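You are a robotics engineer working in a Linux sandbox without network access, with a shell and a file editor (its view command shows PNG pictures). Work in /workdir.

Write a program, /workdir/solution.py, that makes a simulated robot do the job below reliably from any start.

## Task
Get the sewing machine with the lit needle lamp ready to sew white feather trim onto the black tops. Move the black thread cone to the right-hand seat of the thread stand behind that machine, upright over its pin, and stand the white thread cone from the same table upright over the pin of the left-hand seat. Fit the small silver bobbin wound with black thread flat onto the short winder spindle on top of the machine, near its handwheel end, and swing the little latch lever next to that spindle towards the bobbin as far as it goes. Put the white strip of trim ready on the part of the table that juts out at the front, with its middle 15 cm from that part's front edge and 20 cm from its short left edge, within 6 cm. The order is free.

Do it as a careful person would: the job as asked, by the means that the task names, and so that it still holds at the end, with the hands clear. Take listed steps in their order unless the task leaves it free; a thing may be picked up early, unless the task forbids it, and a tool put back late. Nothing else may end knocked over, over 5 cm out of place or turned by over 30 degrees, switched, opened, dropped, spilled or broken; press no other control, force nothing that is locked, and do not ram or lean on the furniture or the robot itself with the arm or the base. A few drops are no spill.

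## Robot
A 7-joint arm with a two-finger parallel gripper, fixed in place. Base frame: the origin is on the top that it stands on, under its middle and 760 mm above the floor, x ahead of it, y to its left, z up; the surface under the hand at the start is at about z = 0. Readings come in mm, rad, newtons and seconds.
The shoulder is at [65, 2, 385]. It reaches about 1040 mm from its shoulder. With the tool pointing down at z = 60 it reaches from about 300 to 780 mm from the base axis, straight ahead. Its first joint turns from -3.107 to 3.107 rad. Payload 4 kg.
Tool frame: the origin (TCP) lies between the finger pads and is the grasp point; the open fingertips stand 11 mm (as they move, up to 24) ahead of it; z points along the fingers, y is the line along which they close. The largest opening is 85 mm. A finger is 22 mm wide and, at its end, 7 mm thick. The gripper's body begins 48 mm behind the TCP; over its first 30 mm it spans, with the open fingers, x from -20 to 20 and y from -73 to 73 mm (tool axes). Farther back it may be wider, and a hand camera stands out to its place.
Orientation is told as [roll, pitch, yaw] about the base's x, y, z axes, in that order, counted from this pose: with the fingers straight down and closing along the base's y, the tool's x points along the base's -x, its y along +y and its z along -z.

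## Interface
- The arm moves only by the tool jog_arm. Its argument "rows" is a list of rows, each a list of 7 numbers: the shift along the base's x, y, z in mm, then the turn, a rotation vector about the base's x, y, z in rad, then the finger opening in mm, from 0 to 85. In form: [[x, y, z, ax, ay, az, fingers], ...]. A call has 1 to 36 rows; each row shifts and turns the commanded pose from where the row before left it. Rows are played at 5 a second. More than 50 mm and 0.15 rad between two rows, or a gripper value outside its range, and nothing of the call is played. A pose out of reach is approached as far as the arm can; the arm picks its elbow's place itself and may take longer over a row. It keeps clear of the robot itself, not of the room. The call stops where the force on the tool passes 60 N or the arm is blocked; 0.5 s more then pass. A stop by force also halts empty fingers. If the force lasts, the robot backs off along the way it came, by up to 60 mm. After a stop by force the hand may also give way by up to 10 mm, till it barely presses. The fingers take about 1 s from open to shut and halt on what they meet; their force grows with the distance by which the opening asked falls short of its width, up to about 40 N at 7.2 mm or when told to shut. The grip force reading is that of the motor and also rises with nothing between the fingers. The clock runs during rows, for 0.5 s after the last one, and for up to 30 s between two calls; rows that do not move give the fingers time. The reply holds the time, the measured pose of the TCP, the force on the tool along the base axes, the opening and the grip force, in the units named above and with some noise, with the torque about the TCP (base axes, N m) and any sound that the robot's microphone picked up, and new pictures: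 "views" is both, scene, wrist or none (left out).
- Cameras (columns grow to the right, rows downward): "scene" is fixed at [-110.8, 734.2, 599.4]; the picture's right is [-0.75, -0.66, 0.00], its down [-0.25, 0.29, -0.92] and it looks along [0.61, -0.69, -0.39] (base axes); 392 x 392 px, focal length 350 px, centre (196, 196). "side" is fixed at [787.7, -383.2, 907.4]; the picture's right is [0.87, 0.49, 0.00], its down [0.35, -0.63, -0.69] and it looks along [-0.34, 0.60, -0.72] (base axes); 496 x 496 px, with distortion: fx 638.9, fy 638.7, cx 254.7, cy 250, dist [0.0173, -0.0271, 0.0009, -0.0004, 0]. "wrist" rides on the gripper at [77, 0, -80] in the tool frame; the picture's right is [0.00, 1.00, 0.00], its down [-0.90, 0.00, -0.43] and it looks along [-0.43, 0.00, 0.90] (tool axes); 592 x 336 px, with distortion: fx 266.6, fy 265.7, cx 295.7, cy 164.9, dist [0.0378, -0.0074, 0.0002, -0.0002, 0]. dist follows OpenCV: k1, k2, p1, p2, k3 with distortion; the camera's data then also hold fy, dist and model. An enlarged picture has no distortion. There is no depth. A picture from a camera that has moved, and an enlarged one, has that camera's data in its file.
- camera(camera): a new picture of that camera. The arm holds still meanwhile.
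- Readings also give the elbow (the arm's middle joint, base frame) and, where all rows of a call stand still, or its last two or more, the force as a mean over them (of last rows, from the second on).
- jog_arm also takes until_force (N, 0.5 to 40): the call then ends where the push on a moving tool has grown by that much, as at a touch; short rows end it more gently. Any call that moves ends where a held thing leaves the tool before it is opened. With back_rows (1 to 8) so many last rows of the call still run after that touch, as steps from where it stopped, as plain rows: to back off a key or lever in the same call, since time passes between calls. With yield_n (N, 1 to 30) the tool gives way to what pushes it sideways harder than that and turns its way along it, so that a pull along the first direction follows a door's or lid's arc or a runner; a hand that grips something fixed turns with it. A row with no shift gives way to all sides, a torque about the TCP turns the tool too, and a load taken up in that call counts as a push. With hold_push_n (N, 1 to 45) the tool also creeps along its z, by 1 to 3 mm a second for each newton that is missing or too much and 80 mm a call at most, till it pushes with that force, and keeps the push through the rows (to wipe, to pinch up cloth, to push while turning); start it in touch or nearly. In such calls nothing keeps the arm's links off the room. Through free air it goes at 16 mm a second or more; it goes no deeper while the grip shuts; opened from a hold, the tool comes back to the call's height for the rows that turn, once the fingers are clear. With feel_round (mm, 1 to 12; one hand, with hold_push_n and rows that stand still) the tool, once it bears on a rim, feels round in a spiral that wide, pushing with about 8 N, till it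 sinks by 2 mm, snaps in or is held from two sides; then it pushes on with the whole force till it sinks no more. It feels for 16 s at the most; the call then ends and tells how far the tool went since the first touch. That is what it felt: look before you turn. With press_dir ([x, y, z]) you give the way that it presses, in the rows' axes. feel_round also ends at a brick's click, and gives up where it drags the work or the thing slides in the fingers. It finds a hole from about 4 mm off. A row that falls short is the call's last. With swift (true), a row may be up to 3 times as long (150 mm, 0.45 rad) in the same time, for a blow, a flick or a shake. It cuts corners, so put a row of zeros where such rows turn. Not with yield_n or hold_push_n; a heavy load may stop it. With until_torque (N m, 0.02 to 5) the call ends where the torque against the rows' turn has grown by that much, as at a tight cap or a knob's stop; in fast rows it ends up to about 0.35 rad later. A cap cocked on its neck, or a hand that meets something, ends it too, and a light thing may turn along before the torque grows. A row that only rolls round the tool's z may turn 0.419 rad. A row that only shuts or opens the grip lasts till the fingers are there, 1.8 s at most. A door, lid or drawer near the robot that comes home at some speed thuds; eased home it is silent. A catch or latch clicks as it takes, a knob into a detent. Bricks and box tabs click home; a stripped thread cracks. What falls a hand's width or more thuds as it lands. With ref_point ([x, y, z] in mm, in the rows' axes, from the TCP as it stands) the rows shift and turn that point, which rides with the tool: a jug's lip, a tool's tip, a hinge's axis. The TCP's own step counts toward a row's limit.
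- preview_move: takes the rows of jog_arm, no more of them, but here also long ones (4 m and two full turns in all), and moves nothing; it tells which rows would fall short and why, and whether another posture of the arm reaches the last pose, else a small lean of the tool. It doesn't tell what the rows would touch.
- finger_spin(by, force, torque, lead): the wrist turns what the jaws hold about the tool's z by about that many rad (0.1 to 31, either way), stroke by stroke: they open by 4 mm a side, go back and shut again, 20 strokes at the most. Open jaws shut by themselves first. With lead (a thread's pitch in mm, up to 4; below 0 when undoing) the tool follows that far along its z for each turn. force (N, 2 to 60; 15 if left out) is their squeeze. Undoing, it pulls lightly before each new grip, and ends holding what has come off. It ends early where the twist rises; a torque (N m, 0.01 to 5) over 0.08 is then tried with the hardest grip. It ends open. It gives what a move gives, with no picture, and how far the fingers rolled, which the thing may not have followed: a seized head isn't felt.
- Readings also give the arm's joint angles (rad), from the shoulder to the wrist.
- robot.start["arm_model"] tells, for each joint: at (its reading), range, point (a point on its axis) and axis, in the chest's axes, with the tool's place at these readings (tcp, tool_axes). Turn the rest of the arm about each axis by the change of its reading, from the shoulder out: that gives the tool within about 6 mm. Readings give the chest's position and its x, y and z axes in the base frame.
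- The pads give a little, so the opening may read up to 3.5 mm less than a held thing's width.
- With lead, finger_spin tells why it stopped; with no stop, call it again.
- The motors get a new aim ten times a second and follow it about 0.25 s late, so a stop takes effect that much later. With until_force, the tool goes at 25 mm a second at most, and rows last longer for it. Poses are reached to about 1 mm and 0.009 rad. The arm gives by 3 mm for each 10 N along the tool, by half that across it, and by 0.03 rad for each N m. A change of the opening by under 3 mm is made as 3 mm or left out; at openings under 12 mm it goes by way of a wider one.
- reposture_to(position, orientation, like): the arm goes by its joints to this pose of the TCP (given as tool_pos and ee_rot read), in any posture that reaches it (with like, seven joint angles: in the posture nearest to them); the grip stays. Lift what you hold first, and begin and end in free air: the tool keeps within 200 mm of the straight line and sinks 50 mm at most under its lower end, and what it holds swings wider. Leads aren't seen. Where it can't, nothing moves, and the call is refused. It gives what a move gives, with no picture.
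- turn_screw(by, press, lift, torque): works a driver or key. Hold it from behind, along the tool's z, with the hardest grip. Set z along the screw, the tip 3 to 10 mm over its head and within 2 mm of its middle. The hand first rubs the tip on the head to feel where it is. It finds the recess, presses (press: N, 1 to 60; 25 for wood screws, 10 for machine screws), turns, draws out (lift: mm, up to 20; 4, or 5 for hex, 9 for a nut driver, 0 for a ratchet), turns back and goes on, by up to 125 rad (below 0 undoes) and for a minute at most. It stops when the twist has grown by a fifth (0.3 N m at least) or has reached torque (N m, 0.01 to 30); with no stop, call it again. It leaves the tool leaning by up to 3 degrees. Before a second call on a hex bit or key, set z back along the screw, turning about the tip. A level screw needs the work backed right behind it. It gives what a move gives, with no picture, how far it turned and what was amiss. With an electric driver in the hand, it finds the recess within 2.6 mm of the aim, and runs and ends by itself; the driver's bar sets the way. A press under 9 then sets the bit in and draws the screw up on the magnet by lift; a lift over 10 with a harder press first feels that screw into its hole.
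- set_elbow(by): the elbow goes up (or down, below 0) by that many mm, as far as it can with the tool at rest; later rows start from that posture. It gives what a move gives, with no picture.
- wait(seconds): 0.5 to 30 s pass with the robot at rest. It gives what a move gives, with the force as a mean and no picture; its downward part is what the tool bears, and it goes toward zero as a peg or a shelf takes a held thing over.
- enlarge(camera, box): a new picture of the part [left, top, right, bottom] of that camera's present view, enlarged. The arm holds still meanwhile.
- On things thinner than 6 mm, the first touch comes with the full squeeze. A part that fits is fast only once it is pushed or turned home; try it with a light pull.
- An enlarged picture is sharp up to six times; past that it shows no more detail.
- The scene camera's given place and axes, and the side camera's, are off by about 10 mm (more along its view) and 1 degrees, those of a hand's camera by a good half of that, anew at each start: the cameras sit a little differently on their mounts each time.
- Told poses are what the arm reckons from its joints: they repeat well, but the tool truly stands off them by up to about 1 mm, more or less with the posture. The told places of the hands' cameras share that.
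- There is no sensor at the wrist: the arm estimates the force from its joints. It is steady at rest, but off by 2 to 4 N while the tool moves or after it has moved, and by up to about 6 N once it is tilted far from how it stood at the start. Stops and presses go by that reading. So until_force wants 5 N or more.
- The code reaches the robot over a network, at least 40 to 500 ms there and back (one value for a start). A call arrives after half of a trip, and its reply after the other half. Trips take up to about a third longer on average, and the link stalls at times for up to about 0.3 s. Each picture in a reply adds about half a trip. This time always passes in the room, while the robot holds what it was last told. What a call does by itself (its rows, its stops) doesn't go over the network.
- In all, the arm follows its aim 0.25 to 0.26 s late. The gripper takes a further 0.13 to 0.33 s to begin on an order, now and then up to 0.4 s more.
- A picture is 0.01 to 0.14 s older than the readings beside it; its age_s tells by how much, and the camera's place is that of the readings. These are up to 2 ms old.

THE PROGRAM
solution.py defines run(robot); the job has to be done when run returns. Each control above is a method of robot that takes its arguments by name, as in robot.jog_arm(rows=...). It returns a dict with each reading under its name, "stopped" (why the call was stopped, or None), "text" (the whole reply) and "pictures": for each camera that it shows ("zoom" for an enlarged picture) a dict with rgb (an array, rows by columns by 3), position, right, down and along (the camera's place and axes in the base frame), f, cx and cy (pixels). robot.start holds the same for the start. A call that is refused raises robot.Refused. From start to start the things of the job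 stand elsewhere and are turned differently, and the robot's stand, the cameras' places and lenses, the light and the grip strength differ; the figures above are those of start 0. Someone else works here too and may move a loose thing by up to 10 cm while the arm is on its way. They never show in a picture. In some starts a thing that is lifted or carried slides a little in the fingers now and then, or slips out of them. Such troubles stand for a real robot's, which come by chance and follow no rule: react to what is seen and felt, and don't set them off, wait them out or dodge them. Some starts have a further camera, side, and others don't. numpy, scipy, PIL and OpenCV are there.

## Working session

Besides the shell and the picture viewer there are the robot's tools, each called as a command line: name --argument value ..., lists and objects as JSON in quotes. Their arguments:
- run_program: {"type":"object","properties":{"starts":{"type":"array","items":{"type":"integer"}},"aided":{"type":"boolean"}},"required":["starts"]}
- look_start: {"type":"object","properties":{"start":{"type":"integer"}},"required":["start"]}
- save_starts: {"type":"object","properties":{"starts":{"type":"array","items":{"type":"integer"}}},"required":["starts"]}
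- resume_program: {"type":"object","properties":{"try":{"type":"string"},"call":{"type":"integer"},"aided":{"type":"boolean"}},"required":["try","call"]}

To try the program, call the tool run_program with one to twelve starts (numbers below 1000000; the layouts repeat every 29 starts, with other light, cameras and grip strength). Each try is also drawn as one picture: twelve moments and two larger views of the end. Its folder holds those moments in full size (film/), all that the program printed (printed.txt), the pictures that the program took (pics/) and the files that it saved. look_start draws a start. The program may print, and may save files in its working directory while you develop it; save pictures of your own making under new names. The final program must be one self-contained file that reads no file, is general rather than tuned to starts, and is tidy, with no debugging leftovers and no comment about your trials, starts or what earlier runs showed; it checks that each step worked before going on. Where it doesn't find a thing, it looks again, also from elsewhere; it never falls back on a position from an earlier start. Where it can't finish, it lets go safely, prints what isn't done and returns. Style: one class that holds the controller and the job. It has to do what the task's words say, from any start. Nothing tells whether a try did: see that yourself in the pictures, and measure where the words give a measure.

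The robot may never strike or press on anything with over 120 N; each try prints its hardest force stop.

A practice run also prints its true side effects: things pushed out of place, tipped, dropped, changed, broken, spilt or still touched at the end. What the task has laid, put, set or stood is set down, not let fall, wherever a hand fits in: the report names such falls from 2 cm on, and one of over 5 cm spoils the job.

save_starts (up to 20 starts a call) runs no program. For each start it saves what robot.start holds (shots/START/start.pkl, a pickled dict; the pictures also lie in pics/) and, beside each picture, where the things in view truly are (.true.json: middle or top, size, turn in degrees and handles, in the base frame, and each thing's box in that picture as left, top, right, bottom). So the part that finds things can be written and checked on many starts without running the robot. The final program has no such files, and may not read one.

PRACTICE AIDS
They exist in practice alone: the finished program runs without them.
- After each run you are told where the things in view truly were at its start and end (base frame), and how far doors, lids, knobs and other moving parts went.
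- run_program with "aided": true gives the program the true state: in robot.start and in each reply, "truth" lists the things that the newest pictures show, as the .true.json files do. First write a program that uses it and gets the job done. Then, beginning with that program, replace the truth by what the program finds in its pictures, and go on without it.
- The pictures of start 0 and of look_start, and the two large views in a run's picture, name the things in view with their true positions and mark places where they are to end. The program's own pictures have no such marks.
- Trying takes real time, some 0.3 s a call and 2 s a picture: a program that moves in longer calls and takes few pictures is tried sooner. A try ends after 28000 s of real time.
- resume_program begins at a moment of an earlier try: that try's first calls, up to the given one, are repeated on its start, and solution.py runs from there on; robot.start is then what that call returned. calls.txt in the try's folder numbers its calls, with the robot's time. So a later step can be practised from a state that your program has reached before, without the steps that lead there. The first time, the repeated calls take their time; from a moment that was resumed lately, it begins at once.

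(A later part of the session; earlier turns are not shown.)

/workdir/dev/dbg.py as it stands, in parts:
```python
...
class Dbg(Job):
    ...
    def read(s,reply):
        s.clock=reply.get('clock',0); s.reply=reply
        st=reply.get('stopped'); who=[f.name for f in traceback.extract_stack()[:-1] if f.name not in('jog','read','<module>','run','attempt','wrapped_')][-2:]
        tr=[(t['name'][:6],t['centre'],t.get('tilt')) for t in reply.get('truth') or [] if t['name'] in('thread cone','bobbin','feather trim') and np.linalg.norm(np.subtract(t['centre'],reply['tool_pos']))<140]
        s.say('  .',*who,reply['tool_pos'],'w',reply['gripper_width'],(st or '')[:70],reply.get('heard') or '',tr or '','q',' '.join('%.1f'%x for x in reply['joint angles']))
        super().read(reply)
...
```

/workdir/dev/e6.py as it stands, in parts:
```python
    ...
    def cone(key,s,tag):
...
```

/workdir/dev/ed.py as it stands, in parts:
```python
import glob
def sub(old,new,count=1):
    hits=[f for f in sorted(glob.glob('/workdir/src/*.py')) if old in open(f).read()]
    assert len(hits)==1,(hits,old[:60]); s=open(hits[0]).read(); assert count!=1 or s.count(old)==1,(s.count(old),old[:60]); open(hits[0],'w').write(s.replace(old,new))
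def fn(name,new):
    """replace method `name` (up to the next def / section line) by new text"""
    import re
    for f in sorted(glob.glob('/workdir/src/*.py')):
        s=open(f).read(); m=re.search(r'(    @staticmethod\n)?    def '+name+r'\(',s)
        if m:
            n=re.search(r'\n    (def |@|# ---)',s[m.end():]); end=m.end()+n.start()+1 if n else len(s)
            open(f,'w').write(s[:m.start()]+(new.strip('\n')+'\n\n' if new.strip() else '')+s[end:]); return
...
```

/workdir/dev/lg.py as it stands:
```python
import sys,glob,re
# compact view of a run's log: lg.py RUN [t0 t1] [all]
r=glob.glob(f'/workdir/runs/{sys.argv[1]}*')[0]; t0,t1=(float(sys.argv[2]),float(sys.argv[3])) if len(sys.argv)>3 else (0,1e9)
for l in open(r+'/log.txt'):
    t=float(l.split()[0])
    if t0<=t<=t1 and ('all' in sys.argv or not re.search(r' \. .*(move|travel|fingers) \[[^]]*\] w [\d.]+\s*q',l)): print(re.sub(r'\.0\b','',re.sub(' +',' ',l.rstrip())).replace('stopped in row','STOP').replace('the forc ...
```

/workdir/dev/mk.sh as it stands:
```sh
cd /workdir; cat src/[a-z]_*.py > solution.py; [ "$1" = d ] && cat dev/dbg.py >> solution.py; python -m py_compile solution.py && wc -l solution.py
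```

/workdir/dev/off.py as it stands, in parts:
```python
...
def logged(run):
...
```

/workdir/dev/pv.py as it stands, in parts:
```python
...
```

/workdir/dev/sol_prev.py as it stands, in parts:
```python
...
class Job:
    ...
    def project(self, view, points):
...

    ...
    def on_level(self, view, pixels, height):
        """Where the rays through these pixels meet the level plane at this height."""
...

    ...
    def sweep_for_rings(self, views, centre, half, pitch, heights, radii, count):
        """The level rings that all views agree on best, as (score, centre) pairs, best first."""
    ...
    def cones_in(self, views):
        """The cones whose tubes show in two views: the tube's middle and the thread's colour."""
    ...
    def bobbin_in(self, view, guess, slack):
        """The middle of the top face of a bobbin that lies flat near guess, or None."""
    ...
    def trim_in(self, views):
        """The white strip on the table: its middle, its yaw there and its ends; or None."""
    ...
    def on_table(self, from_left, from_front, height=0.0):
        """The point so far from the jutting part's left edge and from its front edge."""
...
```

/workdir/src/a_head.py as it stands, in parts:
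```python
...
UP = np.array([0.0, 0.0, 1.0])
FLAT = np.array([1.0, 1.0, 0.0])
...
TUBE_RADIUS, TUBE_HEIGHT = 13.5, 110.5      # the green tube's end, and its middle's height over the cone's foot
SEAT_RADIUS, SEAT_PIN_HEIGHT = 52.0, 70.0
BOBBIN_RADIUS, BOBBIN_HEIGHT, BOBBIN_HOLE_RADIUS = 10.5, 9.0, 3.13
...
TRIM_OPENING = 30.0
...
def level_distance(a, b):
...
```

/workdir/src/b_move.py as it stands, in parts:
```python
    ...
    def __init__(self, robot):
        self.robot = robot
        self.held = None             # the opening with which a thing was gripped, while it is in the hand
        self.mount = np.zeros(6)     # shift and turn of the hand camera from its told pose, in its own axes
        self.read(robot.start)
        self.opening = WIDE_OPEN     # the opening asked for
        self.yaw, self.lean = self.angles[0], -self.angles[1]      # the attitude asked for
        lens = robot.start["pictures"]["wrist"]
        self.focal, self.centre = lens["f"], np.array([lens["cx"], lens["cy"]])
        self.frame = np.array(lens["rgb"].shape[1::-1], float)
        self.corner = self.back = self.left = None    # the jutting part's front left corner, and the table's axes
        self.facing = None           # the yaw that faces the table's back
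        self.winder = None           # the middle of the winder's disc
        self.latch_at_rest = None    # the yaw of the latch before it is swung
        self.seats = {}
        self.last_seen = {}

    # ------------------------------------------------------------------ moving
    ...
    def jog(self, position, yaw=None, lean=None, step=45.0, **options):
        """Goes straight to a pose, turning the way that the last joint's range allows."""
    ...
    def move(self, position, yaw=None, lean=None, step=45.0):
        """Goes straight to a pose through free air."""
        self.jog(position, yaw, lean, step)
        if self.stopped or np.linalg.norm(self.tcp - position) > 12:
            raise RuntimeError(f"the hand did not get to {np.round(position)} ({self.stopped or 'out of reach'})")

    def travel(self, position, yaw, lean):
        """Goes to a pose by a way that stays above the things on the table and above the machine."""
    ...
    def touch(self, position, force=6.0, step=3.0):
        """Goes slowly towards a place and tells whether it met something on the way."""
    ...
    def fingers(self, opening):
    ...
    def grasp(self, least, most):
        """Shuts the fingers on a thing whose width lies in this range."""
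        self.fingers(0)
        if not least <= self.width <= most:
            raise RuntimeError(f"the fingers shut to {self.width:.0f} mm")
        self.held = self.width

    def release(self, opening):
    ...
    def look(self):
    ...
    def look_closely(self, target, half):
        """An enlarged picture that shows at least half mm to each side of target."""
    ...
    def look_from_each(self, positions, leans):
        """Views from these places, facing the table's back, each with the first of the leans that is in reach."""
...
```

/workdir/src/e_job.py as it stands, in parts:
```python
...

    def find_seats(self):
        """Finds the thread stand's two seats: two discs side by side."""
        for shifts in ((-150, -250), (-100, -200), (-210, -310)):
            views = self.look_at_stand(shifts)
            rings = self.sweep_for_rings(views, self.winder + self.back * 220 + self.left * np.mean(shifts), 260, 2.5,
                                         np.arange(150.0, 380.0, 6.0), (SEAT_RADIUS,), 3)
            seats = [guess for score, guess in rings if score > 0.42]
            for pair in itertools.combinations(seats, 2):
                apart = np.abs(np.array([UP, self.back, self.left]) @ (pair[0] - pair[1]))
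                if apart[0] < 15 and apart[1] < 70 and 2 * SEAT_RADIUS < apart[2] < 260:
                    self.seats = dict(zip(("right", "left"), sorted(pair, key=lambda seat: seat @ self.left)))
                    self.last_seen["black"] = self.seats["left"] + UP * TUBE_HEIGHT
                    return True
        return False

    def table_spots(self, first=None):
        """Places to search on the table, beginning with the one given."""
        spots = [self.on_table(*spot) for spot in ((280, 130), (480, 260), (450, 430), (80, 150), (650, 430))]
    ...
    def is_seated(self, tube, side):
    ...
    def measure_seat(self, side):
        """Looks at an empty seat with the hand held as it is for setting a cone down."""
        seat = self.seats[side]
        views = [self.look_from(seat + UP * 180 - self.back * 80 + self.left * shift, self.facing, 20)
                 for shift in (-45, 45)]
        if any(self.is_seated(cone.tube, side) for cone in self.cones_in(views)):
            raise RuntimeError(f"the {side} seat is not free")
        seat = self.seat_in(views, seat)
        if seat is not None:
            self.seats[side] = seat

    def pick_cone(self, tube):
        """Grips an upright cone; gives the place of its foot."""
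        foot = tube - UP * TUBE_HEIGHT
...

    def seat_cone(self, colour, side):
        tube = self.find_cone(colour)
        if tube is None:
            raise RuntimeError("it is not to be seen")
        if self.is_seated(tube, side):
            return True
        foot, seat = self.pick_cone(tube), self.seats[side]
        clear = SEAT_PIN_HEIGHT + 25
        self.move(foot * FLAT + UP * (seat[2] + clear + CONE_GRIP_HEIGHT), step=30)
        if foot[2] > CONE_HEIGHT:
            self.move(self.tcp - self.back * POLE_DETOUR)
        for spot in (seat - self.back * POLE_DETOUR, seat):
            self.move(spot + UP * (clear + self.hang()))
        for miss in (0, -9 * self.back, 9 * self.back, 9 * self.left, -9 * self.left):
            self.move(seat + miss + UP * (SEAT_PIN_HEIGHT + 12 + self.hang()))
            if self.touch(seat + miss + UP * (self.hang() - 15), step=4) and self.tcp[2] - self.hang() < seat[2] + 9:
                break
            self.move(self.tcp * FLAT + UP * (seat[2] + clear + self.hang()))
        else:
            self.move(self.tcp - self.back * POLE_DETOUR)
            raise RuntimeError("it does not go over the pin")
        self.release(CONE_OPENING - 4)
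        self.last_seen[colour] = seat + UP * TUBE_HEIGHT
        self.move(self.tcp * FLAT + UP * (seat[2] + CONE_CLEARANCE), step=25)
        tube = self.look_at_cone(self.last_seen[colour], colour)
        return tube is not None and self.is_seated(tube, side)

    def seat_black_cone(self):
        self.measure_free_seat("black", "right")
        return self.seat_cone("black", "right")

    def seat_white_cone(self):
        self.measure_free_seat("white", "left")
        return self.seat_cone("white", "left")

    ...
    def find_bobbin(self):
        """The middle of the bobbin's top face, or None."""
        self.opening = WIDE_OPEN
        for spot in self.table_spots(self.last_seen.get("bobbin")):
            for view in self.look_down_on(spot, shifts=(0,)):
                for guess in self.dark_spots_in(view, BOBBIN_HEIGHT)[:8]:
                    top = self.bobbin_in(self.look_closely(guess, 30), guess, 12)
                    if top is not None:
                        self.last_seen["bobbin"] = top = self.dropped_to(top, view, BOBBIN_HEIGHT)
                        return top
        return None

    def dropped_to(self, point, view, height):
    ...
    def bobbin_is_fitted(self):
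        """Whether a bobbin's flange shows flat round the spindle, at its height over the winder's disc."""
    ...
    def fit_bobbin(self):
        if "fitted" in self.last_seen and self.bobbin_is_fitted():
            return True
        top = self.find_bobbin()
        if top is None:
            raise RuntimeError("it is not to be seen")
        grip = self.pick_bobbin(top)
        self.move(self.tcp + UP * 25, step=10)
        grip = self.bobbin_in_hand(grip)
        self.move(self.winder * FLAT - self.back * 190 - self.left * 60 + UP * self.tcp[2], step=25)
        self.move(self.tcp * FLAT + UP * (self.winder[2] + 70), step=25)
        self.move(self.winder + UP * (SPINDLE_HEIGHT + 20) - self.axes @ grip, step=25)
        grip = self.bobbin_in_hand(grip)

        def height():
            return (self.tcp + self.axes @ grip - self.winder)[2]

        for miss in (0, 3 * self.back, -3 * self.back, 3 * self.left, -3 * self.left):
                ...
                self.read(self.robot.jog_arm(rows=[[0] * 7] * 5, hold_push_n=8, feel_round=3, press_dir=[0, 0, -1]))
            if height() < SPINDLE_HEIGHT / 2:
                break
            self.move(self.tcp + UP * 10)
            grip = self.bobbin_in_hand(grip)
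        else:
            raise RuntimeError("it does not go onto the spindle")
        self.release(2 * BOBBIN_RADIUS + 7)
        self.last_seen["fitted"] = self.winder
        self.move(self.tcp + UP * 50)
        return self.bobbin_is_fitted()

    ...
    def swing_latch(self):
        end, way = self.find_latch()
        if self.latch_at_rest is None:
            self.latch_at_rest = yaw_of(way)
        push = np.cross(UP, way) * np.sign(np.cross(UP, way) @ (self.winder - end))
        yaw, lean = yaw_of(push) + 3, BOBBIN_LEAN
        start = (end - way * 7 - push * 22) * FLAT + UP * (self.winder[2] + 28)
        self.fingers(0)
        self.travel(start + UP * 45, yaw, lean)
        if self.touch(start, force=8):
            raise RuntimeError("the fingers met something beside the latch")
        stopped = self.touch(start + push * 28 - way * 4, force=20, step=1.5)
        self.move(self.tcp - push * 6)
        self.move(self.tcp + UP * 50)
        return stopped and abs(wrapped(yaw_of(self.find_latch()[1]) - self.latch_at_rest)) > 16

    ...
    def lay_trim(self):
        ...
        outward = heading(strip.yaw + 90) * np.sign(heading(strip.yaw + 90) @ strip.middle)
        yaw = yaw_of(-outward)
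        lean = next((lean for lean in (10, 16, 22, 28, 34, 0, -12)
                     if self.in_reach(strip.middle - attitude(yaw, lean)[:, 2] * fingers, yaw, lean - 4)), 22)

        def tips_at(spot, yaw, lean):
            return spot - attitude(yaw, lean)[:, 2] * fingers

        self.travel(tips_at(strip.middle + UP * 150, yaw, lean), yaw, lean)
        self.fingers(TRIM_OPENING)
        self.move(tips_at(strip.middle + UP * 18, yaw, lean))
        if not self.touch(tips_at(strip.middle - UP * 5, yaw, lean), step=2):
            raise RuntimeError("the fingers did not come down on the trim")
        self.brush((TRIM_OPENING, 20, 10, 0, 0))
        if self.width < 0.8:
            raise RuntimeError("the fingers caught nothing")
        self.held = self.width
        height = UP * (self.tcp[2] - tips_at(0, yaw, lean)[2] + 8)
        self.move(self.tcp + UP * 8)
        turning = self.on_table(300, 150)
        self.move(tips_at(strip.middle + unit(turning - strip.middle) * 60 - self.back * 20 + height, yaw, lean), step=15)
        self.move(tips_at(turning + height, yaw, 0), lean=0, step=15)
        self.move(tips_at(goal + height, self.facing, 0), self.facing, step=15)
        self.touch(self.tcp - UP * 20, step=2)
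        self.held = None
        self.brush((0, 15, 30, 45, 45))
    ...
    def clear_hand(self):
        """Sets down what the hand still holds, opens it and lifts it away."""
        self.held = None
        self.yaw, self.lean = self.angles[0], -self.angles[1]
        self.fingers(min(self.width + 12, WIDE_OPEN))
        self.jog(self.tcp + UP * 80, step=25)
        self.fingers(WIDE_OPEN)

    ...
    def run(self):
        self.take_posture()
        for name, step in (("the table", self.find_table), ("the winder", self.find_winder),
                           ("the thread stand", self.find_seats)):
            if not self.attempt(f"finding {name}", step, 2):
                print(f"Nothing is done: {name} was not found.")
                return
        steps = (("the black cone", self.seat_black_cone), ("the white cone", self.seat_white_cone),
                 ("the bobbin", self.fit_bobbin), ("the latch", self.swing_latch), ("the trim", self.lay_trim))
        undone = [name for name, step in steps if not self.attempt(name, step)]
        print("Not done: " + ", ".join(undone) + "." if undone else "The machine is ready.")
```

```bash
cd /workdir; cat > dev/q.py <<'E'
import sys,glob,re
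# posture digest: lines where the arm is far from the plain elbow-up posture
for r in sorted(glob.glob(f'/workdir/runs/{sys.argv[1]}*')):
    print(r); 
    for l in open(r+'/log.txt'):
        if ' q ' in l and float(l.split()[0])>4:
            q=[float(x) for x in l.split(' q ')[-1].split()]
            if abs(q[2])>float(sys.argv[2]) or abs(q[4])>1.5 or q[5]<0.2 or 'posture' in l: print(' ',re.sub(' +',' ',l.split(' w ')[0]),q)
E
python dev/q.py 021 0.6 | cut -c1-150
```

```text
/workdir/runs/021_start2
   25.5 . calibrate_on_winder move [566.4, 272.3, 427.0] [0.9, 0.6, 0.8, 1.1, -0.4, 1.5, -0.3]
   27.2 . calibrate_on_winder move [589.7, 300.5, 307.0] [0.8, 0.9, 0.8, 1.0, -0.6, 1.5, -0.7]
   29.2 . calibrate_on_winder move [647.3, 271.8, 308.5] [1.1, 1.0, 1.1, 1.0, -0.4, 1.3, -1.1]
   32.9 . _run_code take_posture [389.6, 238.9, 518.8] [1.5, 0.3, 0.7, 1.4, 0.3, 1.6, -1.6]
   43.4 . _run_code take_posture [390.1, 239.7, 520.0] [0.7, 0.2, 0.1, 1.2, -0.0, 1.7, 1.8]
   191.6 . travel move [587.3, 267.3, 333.6] [0.9, 0.7, 0.8, 1.3, -0.5, 1.2, -0.1]
   194.6 . swing_latch fingers [587.3, 267.6, 333.8] [0.9, 0.7, 0.8, 1.3, -0.5, 1.2, -0.1]
   197.3 . swing_latch travel [450.1, 260.3, 389.8] [1.3, 0.6, 1.2, 1.4, -0.5, 1.5, -1.2]
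   199.9 . swing_latch travel [602.9, 242.0, 340.2] [0.9, 0.9, 1.2, 1.2, -0.9, 1.5, -2.2]
   200.8 . travel move [602.3, 242.6, 300.3] [0.9, 0.9, 1.2, 1.3, -1.0, 1.4, -2.1]
   204.5 . swing_latch touch [601.5, 242.6, 254.7] [0.9, 1.0, 1.2, 1.4, -1.0, 1.3, -2.1]
   209.3 . swing_latch touch [616.8, 252.1, 254.7] [0.9, 1.0, 1.2, 1.3, -1.0, 1.4, -2.1]
   210.1 . swing_latch move [612.9, 248.8, 254.1] [0.9, 1.0, 1.2, 1.3, -1.0, 1.3, -2.1]
   211.2 . swing_latch move [613.0, 248.1, 305.5] [0.9, 0.9, 1.2, 1.2, -1.0, 1.4, -2.1]
   212.5 . find_latch travel [612.9, 248.2, 339.0] [0.9, 0.9, 1.2, 1.2, -0.9, 1.5, -2.2]
   215.2 . find_latch travel [449.3, 260.6, 390.6] [1.3, 0.6, 1.2, 1.4, -0.5, 1.5, -1.2]
   217.8 . travel move [588.4, 267.9, 334.1] [0.9, 0.7, 0.8, 1.3, -0.5, 1.2, -0.1]
/workdir/runs/021_start41
   19.2 . _run_code take_posture [390.6, 239.7, 519.9] [0.8, 0.2, 0.2, 1.2, -0.0, 1.7, 1.8]
   40.5 . calibrate_on_winder move [529.0, 242.3, 425.0] [1.0, 0.5, 0.8, 1.3, -0.3, 1.4, -0.3]
   43.0 . calibrate_on_winder move [553.9, 266.3, 306.8] [0.9, 0.8, 0.8, 1.2, -0.5, 1.3, -0.6]
   45.2 . calibrate_on_winder move [611.1, 236.3, 308.4] [1.1, 0.9, 1.1, 1.3, -0.3, 1.1, -1.1]
   47.8 . _run_code take_posture [390.0, 238.5, 519.3] [1.8, 0.6, 1.5, 1.4, -0.1, 1.6, -1.2]
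   57.2 . _run_code take_posture [389.8, 240.1, 520.3] [0.7, 0.2, 0.2, 1.2, -0.0, 1.7, 1.8]
   206.8 . swing_latch travel [449.4, 261.0, 391.3] [1.1, 0.5, 0.9, 1.4, -0.4, 1.4, -1.4]
   209.4 . swing_latch travel [566.0, 206.2, 339.6] [0.9, 0.7, 1.1, 1.4, -0.7, 1.3, -2.1]
   210.3 . travel move [565.6, 207.4, 300.7] [0.9, 0.7, 1.1, 1.5, -0.8, 1.2, -2.1]
   214.2 . swing_latch touch [565.2, 207.6, 253.4] [0.9, 0.8, 1.0, 1.6, -0.8, 1.1, -2.0]
   218.7 . swing_latch touch [581.5, 217.5, 255.0] [0.9, 0.8, 1.0, 1.4, -0.8, 1.2, -2.1]
   219.6 . swing_latch move [580.6, 217.1, 254.6] [0.9, 0.8, 1.0, 1.5, -0.8, 1.1, -2.1]
   220.7 . swing_latch move [583.6, 218.6, 305.2] [0.9, 0.8, 1.1, 1.4, -0.8, 1.3, -2.1]
   222.7 . _run_code take_posture [389.7, 239.3, 520.0] [1.7, 0.2, 1.4, 1.4, -0.3, 1.6, -2.6]
   236.2 . _run_code take_posture [390.0, 240.0, 520.4] [0.8, 0.2, 0.2, 1.2, -0.0, 1.7, 1.8]
   318.6 . travel move [381.2, 309.2, 400.5] [0.1, 0.5, -0.8, 1.4, 0.1, 1.3, 1.5]
   320.2 . travel move [466.2, 393.3, 398.7] [0.3, 0.8, -0.7, 0.9, 0.2, 1.5, 1.5]
/workdir/runs/021_start6
   9.4 . _run_code take_posture [390.1, 240.2, 520.8] [0.8, 0.2, 0.2, 1.2, -0.0, 1.7, 1.8]
   31.8 . calibrate_on_winder move [599.4, 301.3, 427.6] [0.8, 0.7, 0.7, 0.8, -0.4, 1.6, -0.3]
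   34.5 . calibrate_on_winder move [622.9, 337.1, 307.2] [0.7, 1.0, 0.7, 0.7, -0.5, 1.6, -0.8]
   37.6 . calibrate_on_winder move [682.9, 307.5, 306.8] [1.0, 1.1, 1.0, 0.7, -0.4, 1.4, -1.2]
   41.5 . _run_code take_posture [390.9, 239.3, 521.2] [1.5, 0.3, 0.7, 1.4, 0.3, 1.6, -1.6]
   52.0 . _run_code take_posture [390.4, 240.3, 519.6] [0.8, 0.2, 0.2, 1.2, -0.0, 1.7, 1.8]
   257.5 . travel move [623.0, 303.2, 334.8] [0.9, 0.8, 0.7, 1.1, -0.5, 1.3, -0.2]
   260.6 . swing_latch fingers [623.4, 303.2, 334.8] [0.9, 0.8, 0.7, 1.1, -0.5, 1.3, -0.2]
   263.4 . swing_latch travel [450.1, 260.1, 390.2] [1.2, 0.5, 1.1, 1.4, -0.5, 1.4, -1.3]
   266.1 . swing_latch travel [637.8, 279.1, 339.2] [0.8, 0.9, 1.2, 1.0, -0.9, 1.6, -2.3]
   267.2 . travel move [636.1, 279.1, 301.7] [0.9, 1.0, 1.2, 1.1, -1.0, 1.5, -2.2]
   271.2 . swing_latch touch [636.7, 279.2, 255.0] [0.9, 1.0, 1.1, 1.1, -1.0, 1.4, -2.2]
   276.2 . swing_latch touch [651.4, 290.9, 254.9] [0.8, 1.1, 1.1, 1.0, -1.0, 1.4, -2.3]
   277.1 . swing_latch move [648.1, 287.0, 255.1] [0.9, 1.0, 1.1, 1.1, -1.0, 1.4, -2.2]
   278.4 . swing_latch move [647.2, 286.1, 305.0] [0.8, 1.0, 1.1, 1.0, -0.9, 1.5, -2.3]
   279.8 . find_latch travel [647.3, 286.2, 339.8] [0.8, 0.9, 1.1, 0.9, -0.9, 1.6, -2.3]
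   282.6 . find_latch travel [450.4, 260.4, 389.8] [1.2, 0.5, 1.1, 1.4, -0.5, 1.4, -1.3]
   285.4 . travel move [623.0, 303.2, 333.5] [0.8, 0.8, 0.7, 1.1, -0.4, 1.2, -0.2]
```

```bash
cd /workdir; python dev/lg.py 021_start41 125 280 | grep -v "= cones_in" | sed 's/ q .*//' | cut -c1-170
```

```text
 127.4 . seat_cone move [618.5, 66.4, 431.6] w 55.6 [('thread', [620, 66, 410], 0)]
 128.9 . seat_cone move [688.6, -6, 431.9] w 55.6 [('thread', [691, -7, 411], 0)]
 130.5 . seat_cone move [689.3, -5.9, 418.2] w 55.6 [('thread', [691, -6, 397], 0)]
 135.8 . seat_cone touch [689.9, -7, 338.9] w 55.6 STOP 23: force [('thread', [692, -7, 318], 0)]
 137.5 . release fingers [689.9, -7, 338.9] w 78.8 [('thread', [692, -7, 318], 0)]
 139 . seat_cone move [689.2, -6.5, 409.5] w 78.8 [('thread', [692, -7, 318], 0)]
 140.1 PIC 26 look_at_cone
 141.7 PIC 27 look_at_cone
 144.9 PIC 28 look_from_each
 144.9 = dark_spots_in [[352.04, 359.92, 9], [85.26, 189.84, 9], [531.26, 226.06, 9], [476.83, 207.01, 9], [568.68, 286.14, 9], [494.25, 220.97, 9], [558.4, 267.17, 9], [
 144.9 PIC 29 find_bobbin
 144.9 = bobbin_in [357.9, 361.66, -36.51]
 148.9 . travel move [352.2, 363.1, 83.3] w 36.4 [('bobbin', [356, 363, 5], 0)]
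 149.8 . pick_bobbin move [352.2, 362.8, 83.8] w 36.4 [('bobbin', [356, 363, 5], 0)]
 149.8 PIC 30 pick_bobbin
 149.8 = bobbin_in [356.51, 359.92, 8.86]
 151.1 . pick_bobbin move [354.8, 362, 40.9] w 36.4 [('bobbin', [327, 409, 5], 0)]
 151.1 PIC 31 pick_bobbin
 151.1 = bobbin_in None
 152.8 . clear_hand fingers [354.6, 361.9, 41.1] w 48.4 [('bobbin', [327, 409, 5], 0)]
 154.4 . _run_code clear_hand [354.8, 362.5, 121.4] w 48.4 [('bobbin', [327, 409, 5], 0)]
 156.1 . clear_hand fingers [354.8, 362.6, 121.3] w 85.2 [('bobbin', [327, 409, 5], 0)]
 159.4 PIC 32 look_from_each
 159.4 = dark_spots_in [[324.83, 406.37, 9], [558.68, 505.4, 9], [533.98, 216.77, 9], [569.21, 286.56, 9], [403.23, 164.65, 9], [472.82, 184.29, 9]]
 159.4 PIC 33 find_bobbin
 159.4 = bobbin_in [325.39, 408.22, -26.14]
 163.4 . travel move [322.5, 408.3, 83.4] w 36 [('bobbin', [327, 409, 5], 0)]
 164.3 . pick_bobbin move [324.2, 409.2, 83.8] w 36 [('bobbin', [327, 409, 5], 0)]
 164.3 PIC 34 pick_bobbin
 164.3 = bobbin_in [327.98, 406.32, 8.38]
 165.5 . pick_bobbin move [326.9, 408.8, 41.9] w 36 [('bobbin', [327, 409, 5], 0)]
 165.5 PIC 35 pick_bobbin
 165.5 = bobbin_in [327.34, 407.04, 9.8]
 166.7 . pick_bobbin move [324.1, 408.8, 38.8] w 36 [('bobbin', [327, 409, 5], 0)]
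 168.2 . pick_bobbin touch [324.4, 409.1, 28.1] w 36 [('bobbin', [327, 409, 5], 0)]
 169.1 . pick_bobbin touch [326.1, 409.5, 28.2] w 36 [('bobbin', [327, 409, 5], 0)]
 170.8 . grasp fingers [326, 409.4, 28] w 19.2 [('bobbin', [327, 410, 5], 0)]
 172.1 . fit_bobbin move [325.6, 409.5, 52.9] w 19.2 [('bobbin', [327, 409, 29], 0)]
 172.1 PIC 36 bobbin_in_hand
 172.1 = bobbin_in [325.73, 408.42, 35.81]
 172.1 = bobbin_in_hand [2.79, -0.53, 25.96]
 174.3 . fit_bobbin move [435.9, 329.7, 52.5] w 19.2 [('bobbin', [437, 330, 29], 0)]
 177.7 . fit_bobbin move [435.5, 329.5, 295.5] w 19.2 [('bobbin', [437, 329, 272], 0)]
 180.8 . fit_bobbin move [609.6, 236.4, 286.4] w 19.2 [('bobbin', [611, 236, 263], 0)]
 180.8 PIC 37 bobbin_in_hand
 180.8 = bobbin_in [610.22, 234.9, 269.38]
 180.8 = bobbin_in_hand [2.21, -0.59, 25.97]
 182.7 . fit_bobbin move [611.3, 235.2, 269.9] w 19.2 [('bobbin', [613, 235, 247], 0)]
 184.5 . fit_bobbin touch [611.2, 236.5, 264.7] w 19.2 STOP 6: forcee [('bobbin', [613, 236, 242], 0)]
 190.4 . _run_code fit_bobbin [609.9, 238.1, 253.6] w 19.2 STOP 5: it sank and bears again, or is held from two sides; [('bobbin', [612, 238, 231], 0)]
 191.9 . release fingers [609.9, 238.1, 253.5] w 28.8 [('bobbin', [612, 238, 231], 0)]
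 193 . fit_bobbin move [609.6, 238, 303.4] w 28.8 [('bobbin', [612, 238, 231], 0)]
 193.9 . travel move [616.3, 230.6, 308] w 28.8 [('bobbin', [612, 238, 231], 0)]
 193.9 PIC 38 bobbin_is_fitted
 193.9 = bobbin_is_fitted True
 195.8 . find_latch travel [615.6, 230.8, 340.6] w 84.8 [('bobbin', [612, 238, 231], 0)]
 201.2 . travel move [550.9, 234.2, 333.5] w 84.8 [('bobbin', [612, 238, 231], 0)]
 201.2 PIC 39 find_latch
 201.2 = latch_in [[576.39, 227.14, 237.9], [-0.7, 0.71, 0]]
 204.1 . swing_latch fingers [550.7, 233.3, 333.5] w 0 [('bobbin', [612, 238, 231], 0)]
 209.4 . swing_latch travel [566, 206.2, 339.6] w 0 [('bobbin', [612, 238, 231], 0)]
 210.3 . travel move [565.6, 207.4, 300.7] w 0 [('bobbin', [612, 238, 231], 0)]
 214.2 . swing_latch touch [565.2, 207.6, 253.4] w 0 [('bobbin', [612, 238, 231], 0)]
 218.7 . swing_latch touch [581.5, 217.5, 255] w 0 click [('bobbin', [612, 238, 231], 0)]
 219.6 . swing_latch move [580.6, 217.1, 254.6] w 0 [('bobbin', [612, 238, 231], 0)]
 220.7 . swing_latch move [583.6, 218.6, 305.2] w 0 [('bobbin', [612, 238, 231], 0)]
 222.7 . _run_code take_posture [389.7, 239.3, 520] w 0
 236.2 . _run_code take_posture [390, 240, 520.4] w 0
 241.5 . travel move [551, 232.9, 334] w 84.8 [('bobbin', [612, 238, 231], 0)]
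 241.5 PIC 40 find_latch
 241.5 = latch_in [[587.8, 234.67, 237.9], [-0.3, 0.95, 0]]
 244.3 . swing_latch fingers [551, 232.7, 333.7] w 0 [('bobbin', [612, 238, 231], 0)]
 251.7 . swing_latch travel [568.6, 222, 339.1] w 0 [('bobbin', [612, 238, 231], 0)]
 252.6 . travel move [569.6, 222.3, 301.3] w 0 [('bobbin', [612, 238, 231], 0)]
 256.5 . swing_latch touch [569.1, 219.9, 254.3] w 0 [('bobbin', [612, 238, 231], 0)]
 260.1 . swing_latch touch [579, 221.7, 254.8] w 0 STOP 14: force [('bobbin', [612, 238, 231], 0)]
 260.9 . swing_latch move [573.5, 220.4, 254.3] w 0 [('bobbin', [612, 238, 231], 0)]
 262 . swing_latch move [573.1, 220.4, 304.6] w 0 [('bobbin', [612, 238, 231], 0)]
 263.4 . find_latch travel [573.5, 220.5, 340.2] w 67.6 [('bobbin', [612, 238, 231], 0)]
 270.9 . travel move [550.9, 234.5, 334.4] w 84.8 [('bobbin', [612, 238, 231], 0)]
 270.9 PIC 41 find_latch
 270.9 = latch_in [[587.08, 234.05, 237.9], [-0.38, 0.92, 0]]
 277 PIC 42 look_from_each
 278.8 PIC 43 look_from_each
 278.8 = trim_in {'middle': [184.73, 88.98, 0], 'yaw': 136.09, 'ends': [[262, 22.88, 0], [113.51, 177.39, 0]], 'length': 226.07, 'whiteness': 1.26}
```

```bash
cd /workdir; grep -E "sweep_for_rings|look_at_stand" runs/021_start6/log.txt | cut -c1-200; python dev/lg.py 021_start6 125 250 all | grep -v "= cones_in\|PIC\|dark_spots" | sed 's/ q .*//' | cut -c1-170 | grep -B4 -A3 -E "left the|clear_hand fingers" | head -60;  python dev/lg.py 021_start2 80 130 all | grep -v "= cones_in\|PIC\|dark_spots" | sed 's/ q .*//' | cut -c1-170 | grep -B3 -A1 -E "clear_hand fingers" | head -12
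```

```text
  15.7 = sweep_for_rings [[0.73, [676.75, 313.09, 234.0]], [0.43, [585.55, 317.89, 204.0]]]
  54.7 PIC 10 look_at_stand
  56.7 PIC 11 look_at_stand
  56.7 = sweep_for_rings [[0.78, [620.65, -36.56, 252.0]], [0.52, [800.65, 48.44, 222.0]], [0.31, [725.65, -94.06, 264.0]]]
  59.2 PIC 12 look_at_stand
  61.7 PIC 13 look_at_stand
  61.7 = sweep_for_rings [[0.81, [618.3, -33.5, 258.0]], [0.49, [793.3, 41.5, 222.0]], [0.37, [908.3, -103.5, 150.0]]]
  63.5 PIC 14 look_at_stand
  65.3 PIC 15 look_at_stand
  65.3 = sweep_for_rings [[0.8, [623.46, -36.72, 252.0]], [0.51, [820.96, 50.78, 210.0]], [0.37, [745.96, 70.78, 276.0]]]
  68.6 PIC 16 look_at_stand
  70.3 PIC 17 look_at_stand
  70.3 = sweep_for_rings [[0.78, [620.65, -36.56, 252.0]], [0.51, [755.65, 68.44, 264.0]], [0.47, [828.15, 35.94, 192.0]]]
 125.4 . travel move [268.4, 372, 195.1] w 82.1
 127.8 . pick_cone move [332.8, 362, 151.8] w 82.1 [('thread', [334, 360, 58], 0)]
 132.7 . pick_cone touch [332.8, 359.8, 77.6] w 82.1 [('thread', [334, 360, 58], 0), ('bobbin', [391, 453, 5], 0)]
 134.9 . grasp fingers [332.9, 360.1, 78.1] w 55.9 [('thread', [334, 359, 58], 0), ('bobbin', [391, 453, 5], 0)]
 137 . seat_cone move [333.4, 360, 259] w 19.6 STOP 7: the held thing left the tool; the commanded pose is thud
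 138.9 . clear_hand fingers [333.4, 360.2, 259.4] w 32
 140.5 . _run_code clear_hand [333.3, 359.6, 339.5] w 32
 142.5 . clear_hand fingers [333.3, 359.6, 339.1] w 85.1
 145.3 . travel move [671.5, 91.7, 440.7] w 85.1
 147.2 . travel move [734.6, 156.6, 441.7] w 85.1
 147.2 = seat_in [760.49, 67.6, 261]
--
 204.6 . fit_bobbin move [389.1, 454.4, 52.2] w 19.1 [('bobbin', [390, 453, 29], 1)]
 204.6 = bobbin_in [389.58, 453.5, 35.69]
 204.6 = bobbin_in_hand [2.67, -0.3, 25.39]
 207.7 . fit_bobbin move [504.5, 399.4, 53.3] w 19.1 [('bobbin', [505, 399, 30], 1)]
 209.8 . fit_bobbin move [504.3, 399.4, 214.1] w 0 STOP 7: the held thing left the tool; the commanded pose is thud
 211.4 . clear_hand fingers [504.5, 399.4, 214.3] w 12
 213.1 . _run_code clear_hand [504.2, 399, 294.7] w 12
 215.2 . clear_hand fingers [504.2, 399.1, 294.5] w 84.9
 216.4 . look_from travel [503.8, 398.3, 339.8] w 84.9
 218.7 . travel move [407.4, 439, 399.2] w 84.9
 218.7 = bobbin_in [460.18, 549.55, -11.23]
 101.5 . pick_cone touch [334.8, 344.7, 79.2] w 81.9 [('thread', [335, 345, 58], 0)]
 104.4 . grasp fingers [335.6, 344.1, 79.5] w 55.5 [('thread', [335, 344, 58], 0)]
 106.2 . seat_cone move [335.8, 344.4, 238.7] w 27.9 STOP 6: the held thing left the tool; the commanded pose is
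 108.1 . clear_hand fingers [335.5, 344.4, 238.5] w 39.6
 109.7 . _run_code clear_hand [335.7, 343.6, 318.8] w 39.6
 111.5 . clear_hand fingers [335.7, 343.7, 318.8] w 85.2
 114.3 . travel move [637.2, 54.6, 441] w 85.2
```

```bash
cd /workdir/dev; cat > t9.py <<'E'
from off import *
for r in ['017_start1','018_start2','018_start7','018_start41','021_start2','021_start6','021_start41']:
    J,L,view=logged(r); idx=[i for i,e in enumerate(L) if e['tag']=='look_at_stand']
    for a in idx[::2]:
        vs=[view(a),view(a+1)]; print(r,a,[(c.tube.round(0),c.colour) for c in J.cones_in(vs)])
E
python t9.py; python pv.py 021_start6 2 1.0 10 11 12 13
```

```text
017_start1 9 []
017_start1 11 [(array([724.,  31., 370.]), 'black')]
017_start1 13 [(array([723.,  32., 371.]), 'black')]
018_start2 9 []
018_start2 11 [(array([724.,  31., 371.]), 'black')]
018_start7 9 []
018_start41 9 []
018_start41 11 [(array([688.,  -6., 370.]), 'black')]
021_start2 10 []
021_start6 10 []
021_start6 12 [(array([759.,  68., 371.]), 'black')]
021_start6 14 []
021_start6 16 []
021_start41 10 []
```

View /workdir/dev/a.png

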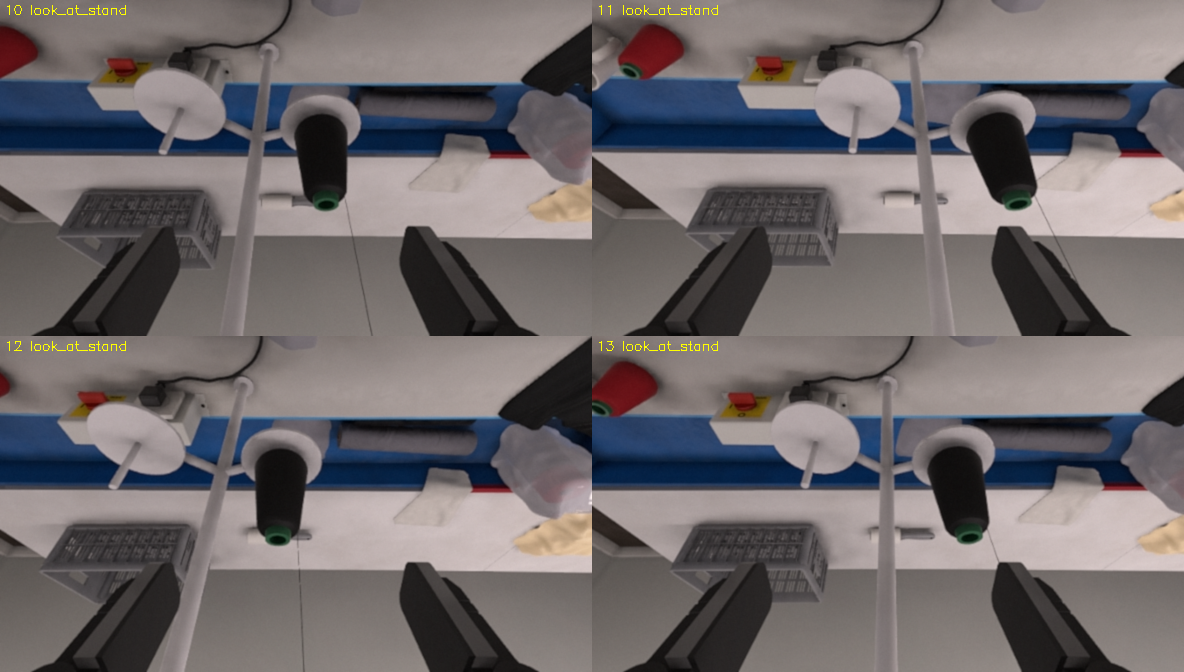

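```bash
cd /workdir/dev; cat > e11.py <<'E'
from ed import *
fn('look_at_stand','''
    def look_at_stand(self, shifts=(-110, -210)):
        """Wide views of what stands behind the machine's handwheel end."""
        return self.look_from_each([self.winder + self.left * shift + self.back * 80 + UP * 260 for shift in shifts],
                                   (32, 40))
''')
fn('find_seats','''
    def find_seats(self):
        """Finds the thread stand's two seats: raised discs side by side, empty or with a cone on them."""
        for shifts in ((-110, -210), (-50, -150), (-170, -270)):
            views = self.look_at_stand(shifts)
            rings = self.sweep_for_rings(views, self.winder + self.back * 220 + self.left * np.mean(shifts), 260, 2.5,
                                         np.arange(150.0, 380.0, 6.0), (SEAT_RADIUS,), 2)
            cones = [cone for cone in self.cones_in(views) if cone.tube[2] > 2 * TUBE_HEIGHT]
            self.last_seen.update({cone.colour: cone.tube for cone in cones})
            seats = [cone.tube - UP * TUBE_HEIGHT for cone in cones] + [ring for score, ring in rings if score > 0.55]
            for pair in itertools.combinations(seats, 2):
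                apart = np.abs(np.array([UP, self.back, self.left]) @ (pair[0] - pair[1]))
                if apart[0] < 20 and apart[1] < 70 and 2 * SEAT_RADIUS < apart[2] < 260:
                    self.seats = dict(zip(("right", "left"), sorted(pair, key=lambda seat: seat @ self.left)))
                    return True
        return False
''')
fn('seat_black_cone',''); fn('seat_white_cone',''); fn('measure_free_seat',''); fn('dropped_to','')
sub("self.dropped_to(top, view, BOBBIN_HEIGHT)","self.on_level(close, self.project(close, top), BOBBIN_HEIGHT)")
sub('''                    top = self.bobbin_in(self.look_closely(guess, 30), guess, 12)
''','''                    close = self.look_closely(guess, 30)
                    top = self.bobbin_in(close, guess, 12)
''')
sub('''            self.seats[side] = seat

''','''            self.seats[side] = seat
        self.seats_seen_free.add(side)

''')
sub('''        self.seats = {}
        self.last_seen = {}
''','''        self.seats = {}              # the middle of each seat's top
        self.seats_seen_free = set()
        self.last_seen = {}
''')
sub('''    def seat_cone(self, colour, side):
''','''    def seat_cone(self, colour, side):
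        if colour in self.last_seen and self.is_seated(self.last_seen[colour], side):
            self.seats_seen_free.add(side)
        if side not in self.seats_seen_free:
            self.measure_seat(side)
''')
sub('''(("the black cone", self.seat_black_cone), ("the white cone", self.seat_white_cone),
''','''(("the black cone", lambda: self.seat_cone("black", "right")),
                 ("the white cone", lambda: self.seat_cone("white", "left")),
''')
sub('''if "fitted" in self.last_seen and self.bobbin_is_fitted():''','''if self.last_seen.get("bobbin") is self.winder and self.bobbin_is_fitted():''')
sub('''self.last_seen["fitted"] = self.winder''','''self.last_seen["bobbin"] = self.winder''')
sub("self.winder * FLAT - self.back * 190 - self.left * 60 + UP * self.tcp[2]","self.on_table(290, 200, self.tcp[2])")
# carrying back
sub('''        self.mount = np.zeros(6)     #''','''        self.trail = []              # the poses that the held thing has come by
        self.mount = np.zeros(6)     #''')
sub('''({self.stopped or 'out of reach'})")
''','''({self.stopped or 'out of reach'})")
        self.trail.append((self.tcp, self.yaw, self.lean))
''')
sub('''        self.fingers(0)
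        if not least <= self.width <= most:
            raise RuntimeError(f"the fingers shut to {self.width:.0f} mm")
        self.held = self.width
''','''        self.fingers(0)
        if not least <= self.width <= most:
            raise RuntimeError(f"the fingers shut to {self.width:.1f} mm")
        self.held, self.trail = self.width, [(self.tcp, self.yaw, self.lean)]
''')
sub('''        if self.width < 0.8:
            raise RuntimeError("the fingers caught nothing")
        self.held = self.width
''','''        self.grasp(0.8, 15)
''')
sub('''        """Sets down what the hand still holds, opens it and lifts it away."""
        self.held = None
''','''        """Takes what the hand still holds back the way it came and sets it down; opens the hand and lifts it away."""
        if self.held is not None:
            self.held = None
            for pose in self.trail[:0:-1]:
                self.jog(*pose, step=25)
            self.touch(self.trail[0][0] - UP * 15)
''')
# latch
sub('''        stopped = self.touch(start + push * 28 - way * 4, force=20, step=1.5)
        self.move(self.tcp - push * 6)
        self.move(self.tcp + UP * 50)
''','''        stopped = self.touch(start + push * 40 - way * 5, force=self.latch_force, step=1.5)
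        self.latch_force = min(self.latch_force + 8, 40)
        self.jog(start)
        self.move(start + UP * 50)
''')
sub('''        self.seats = {}   ''','''        self.latch_force = 18.0      # N; each further push is firmer
        self.seats = {}   ''')
# trim
sub('''        self.travel(tips_at(strip.middle + UP * 150, yaw, lean), yaw, lean)
        self.fingers(TRIM_OPENING)
''','''        self.travel(tips_at(strip.middle + UP * 150, yaw, lean), yaw, lean)
        self.move(tips_at(strip.middle + UP * 45, yaw, lean))
        seen = self.trim_in([self.look()])
        if seen and level_distance(seen.middle, strip.middle) > 35:
            self.last_seen["trim"] = seen.middle
            raise RuntimeError("the trim is no longer where it was")
        self.fingers(TRIM_OPENING)
''')
E
python e11.py; python - <<'E'
s=open('/workdir/dev/dbg.py').read()
s=s.replace("reply.get('heard') or '',tr or ''","reply.get('heard') or '',('F',np.round(reply['ft_force']).tolist()) if np.linalg.norm(reply['ft_force'])>7 else '',tr or ''")
open('/workdir/dev/dbg.py','w').write(s)
E
sh mk.sh d
```

```text
946 solution.py
```

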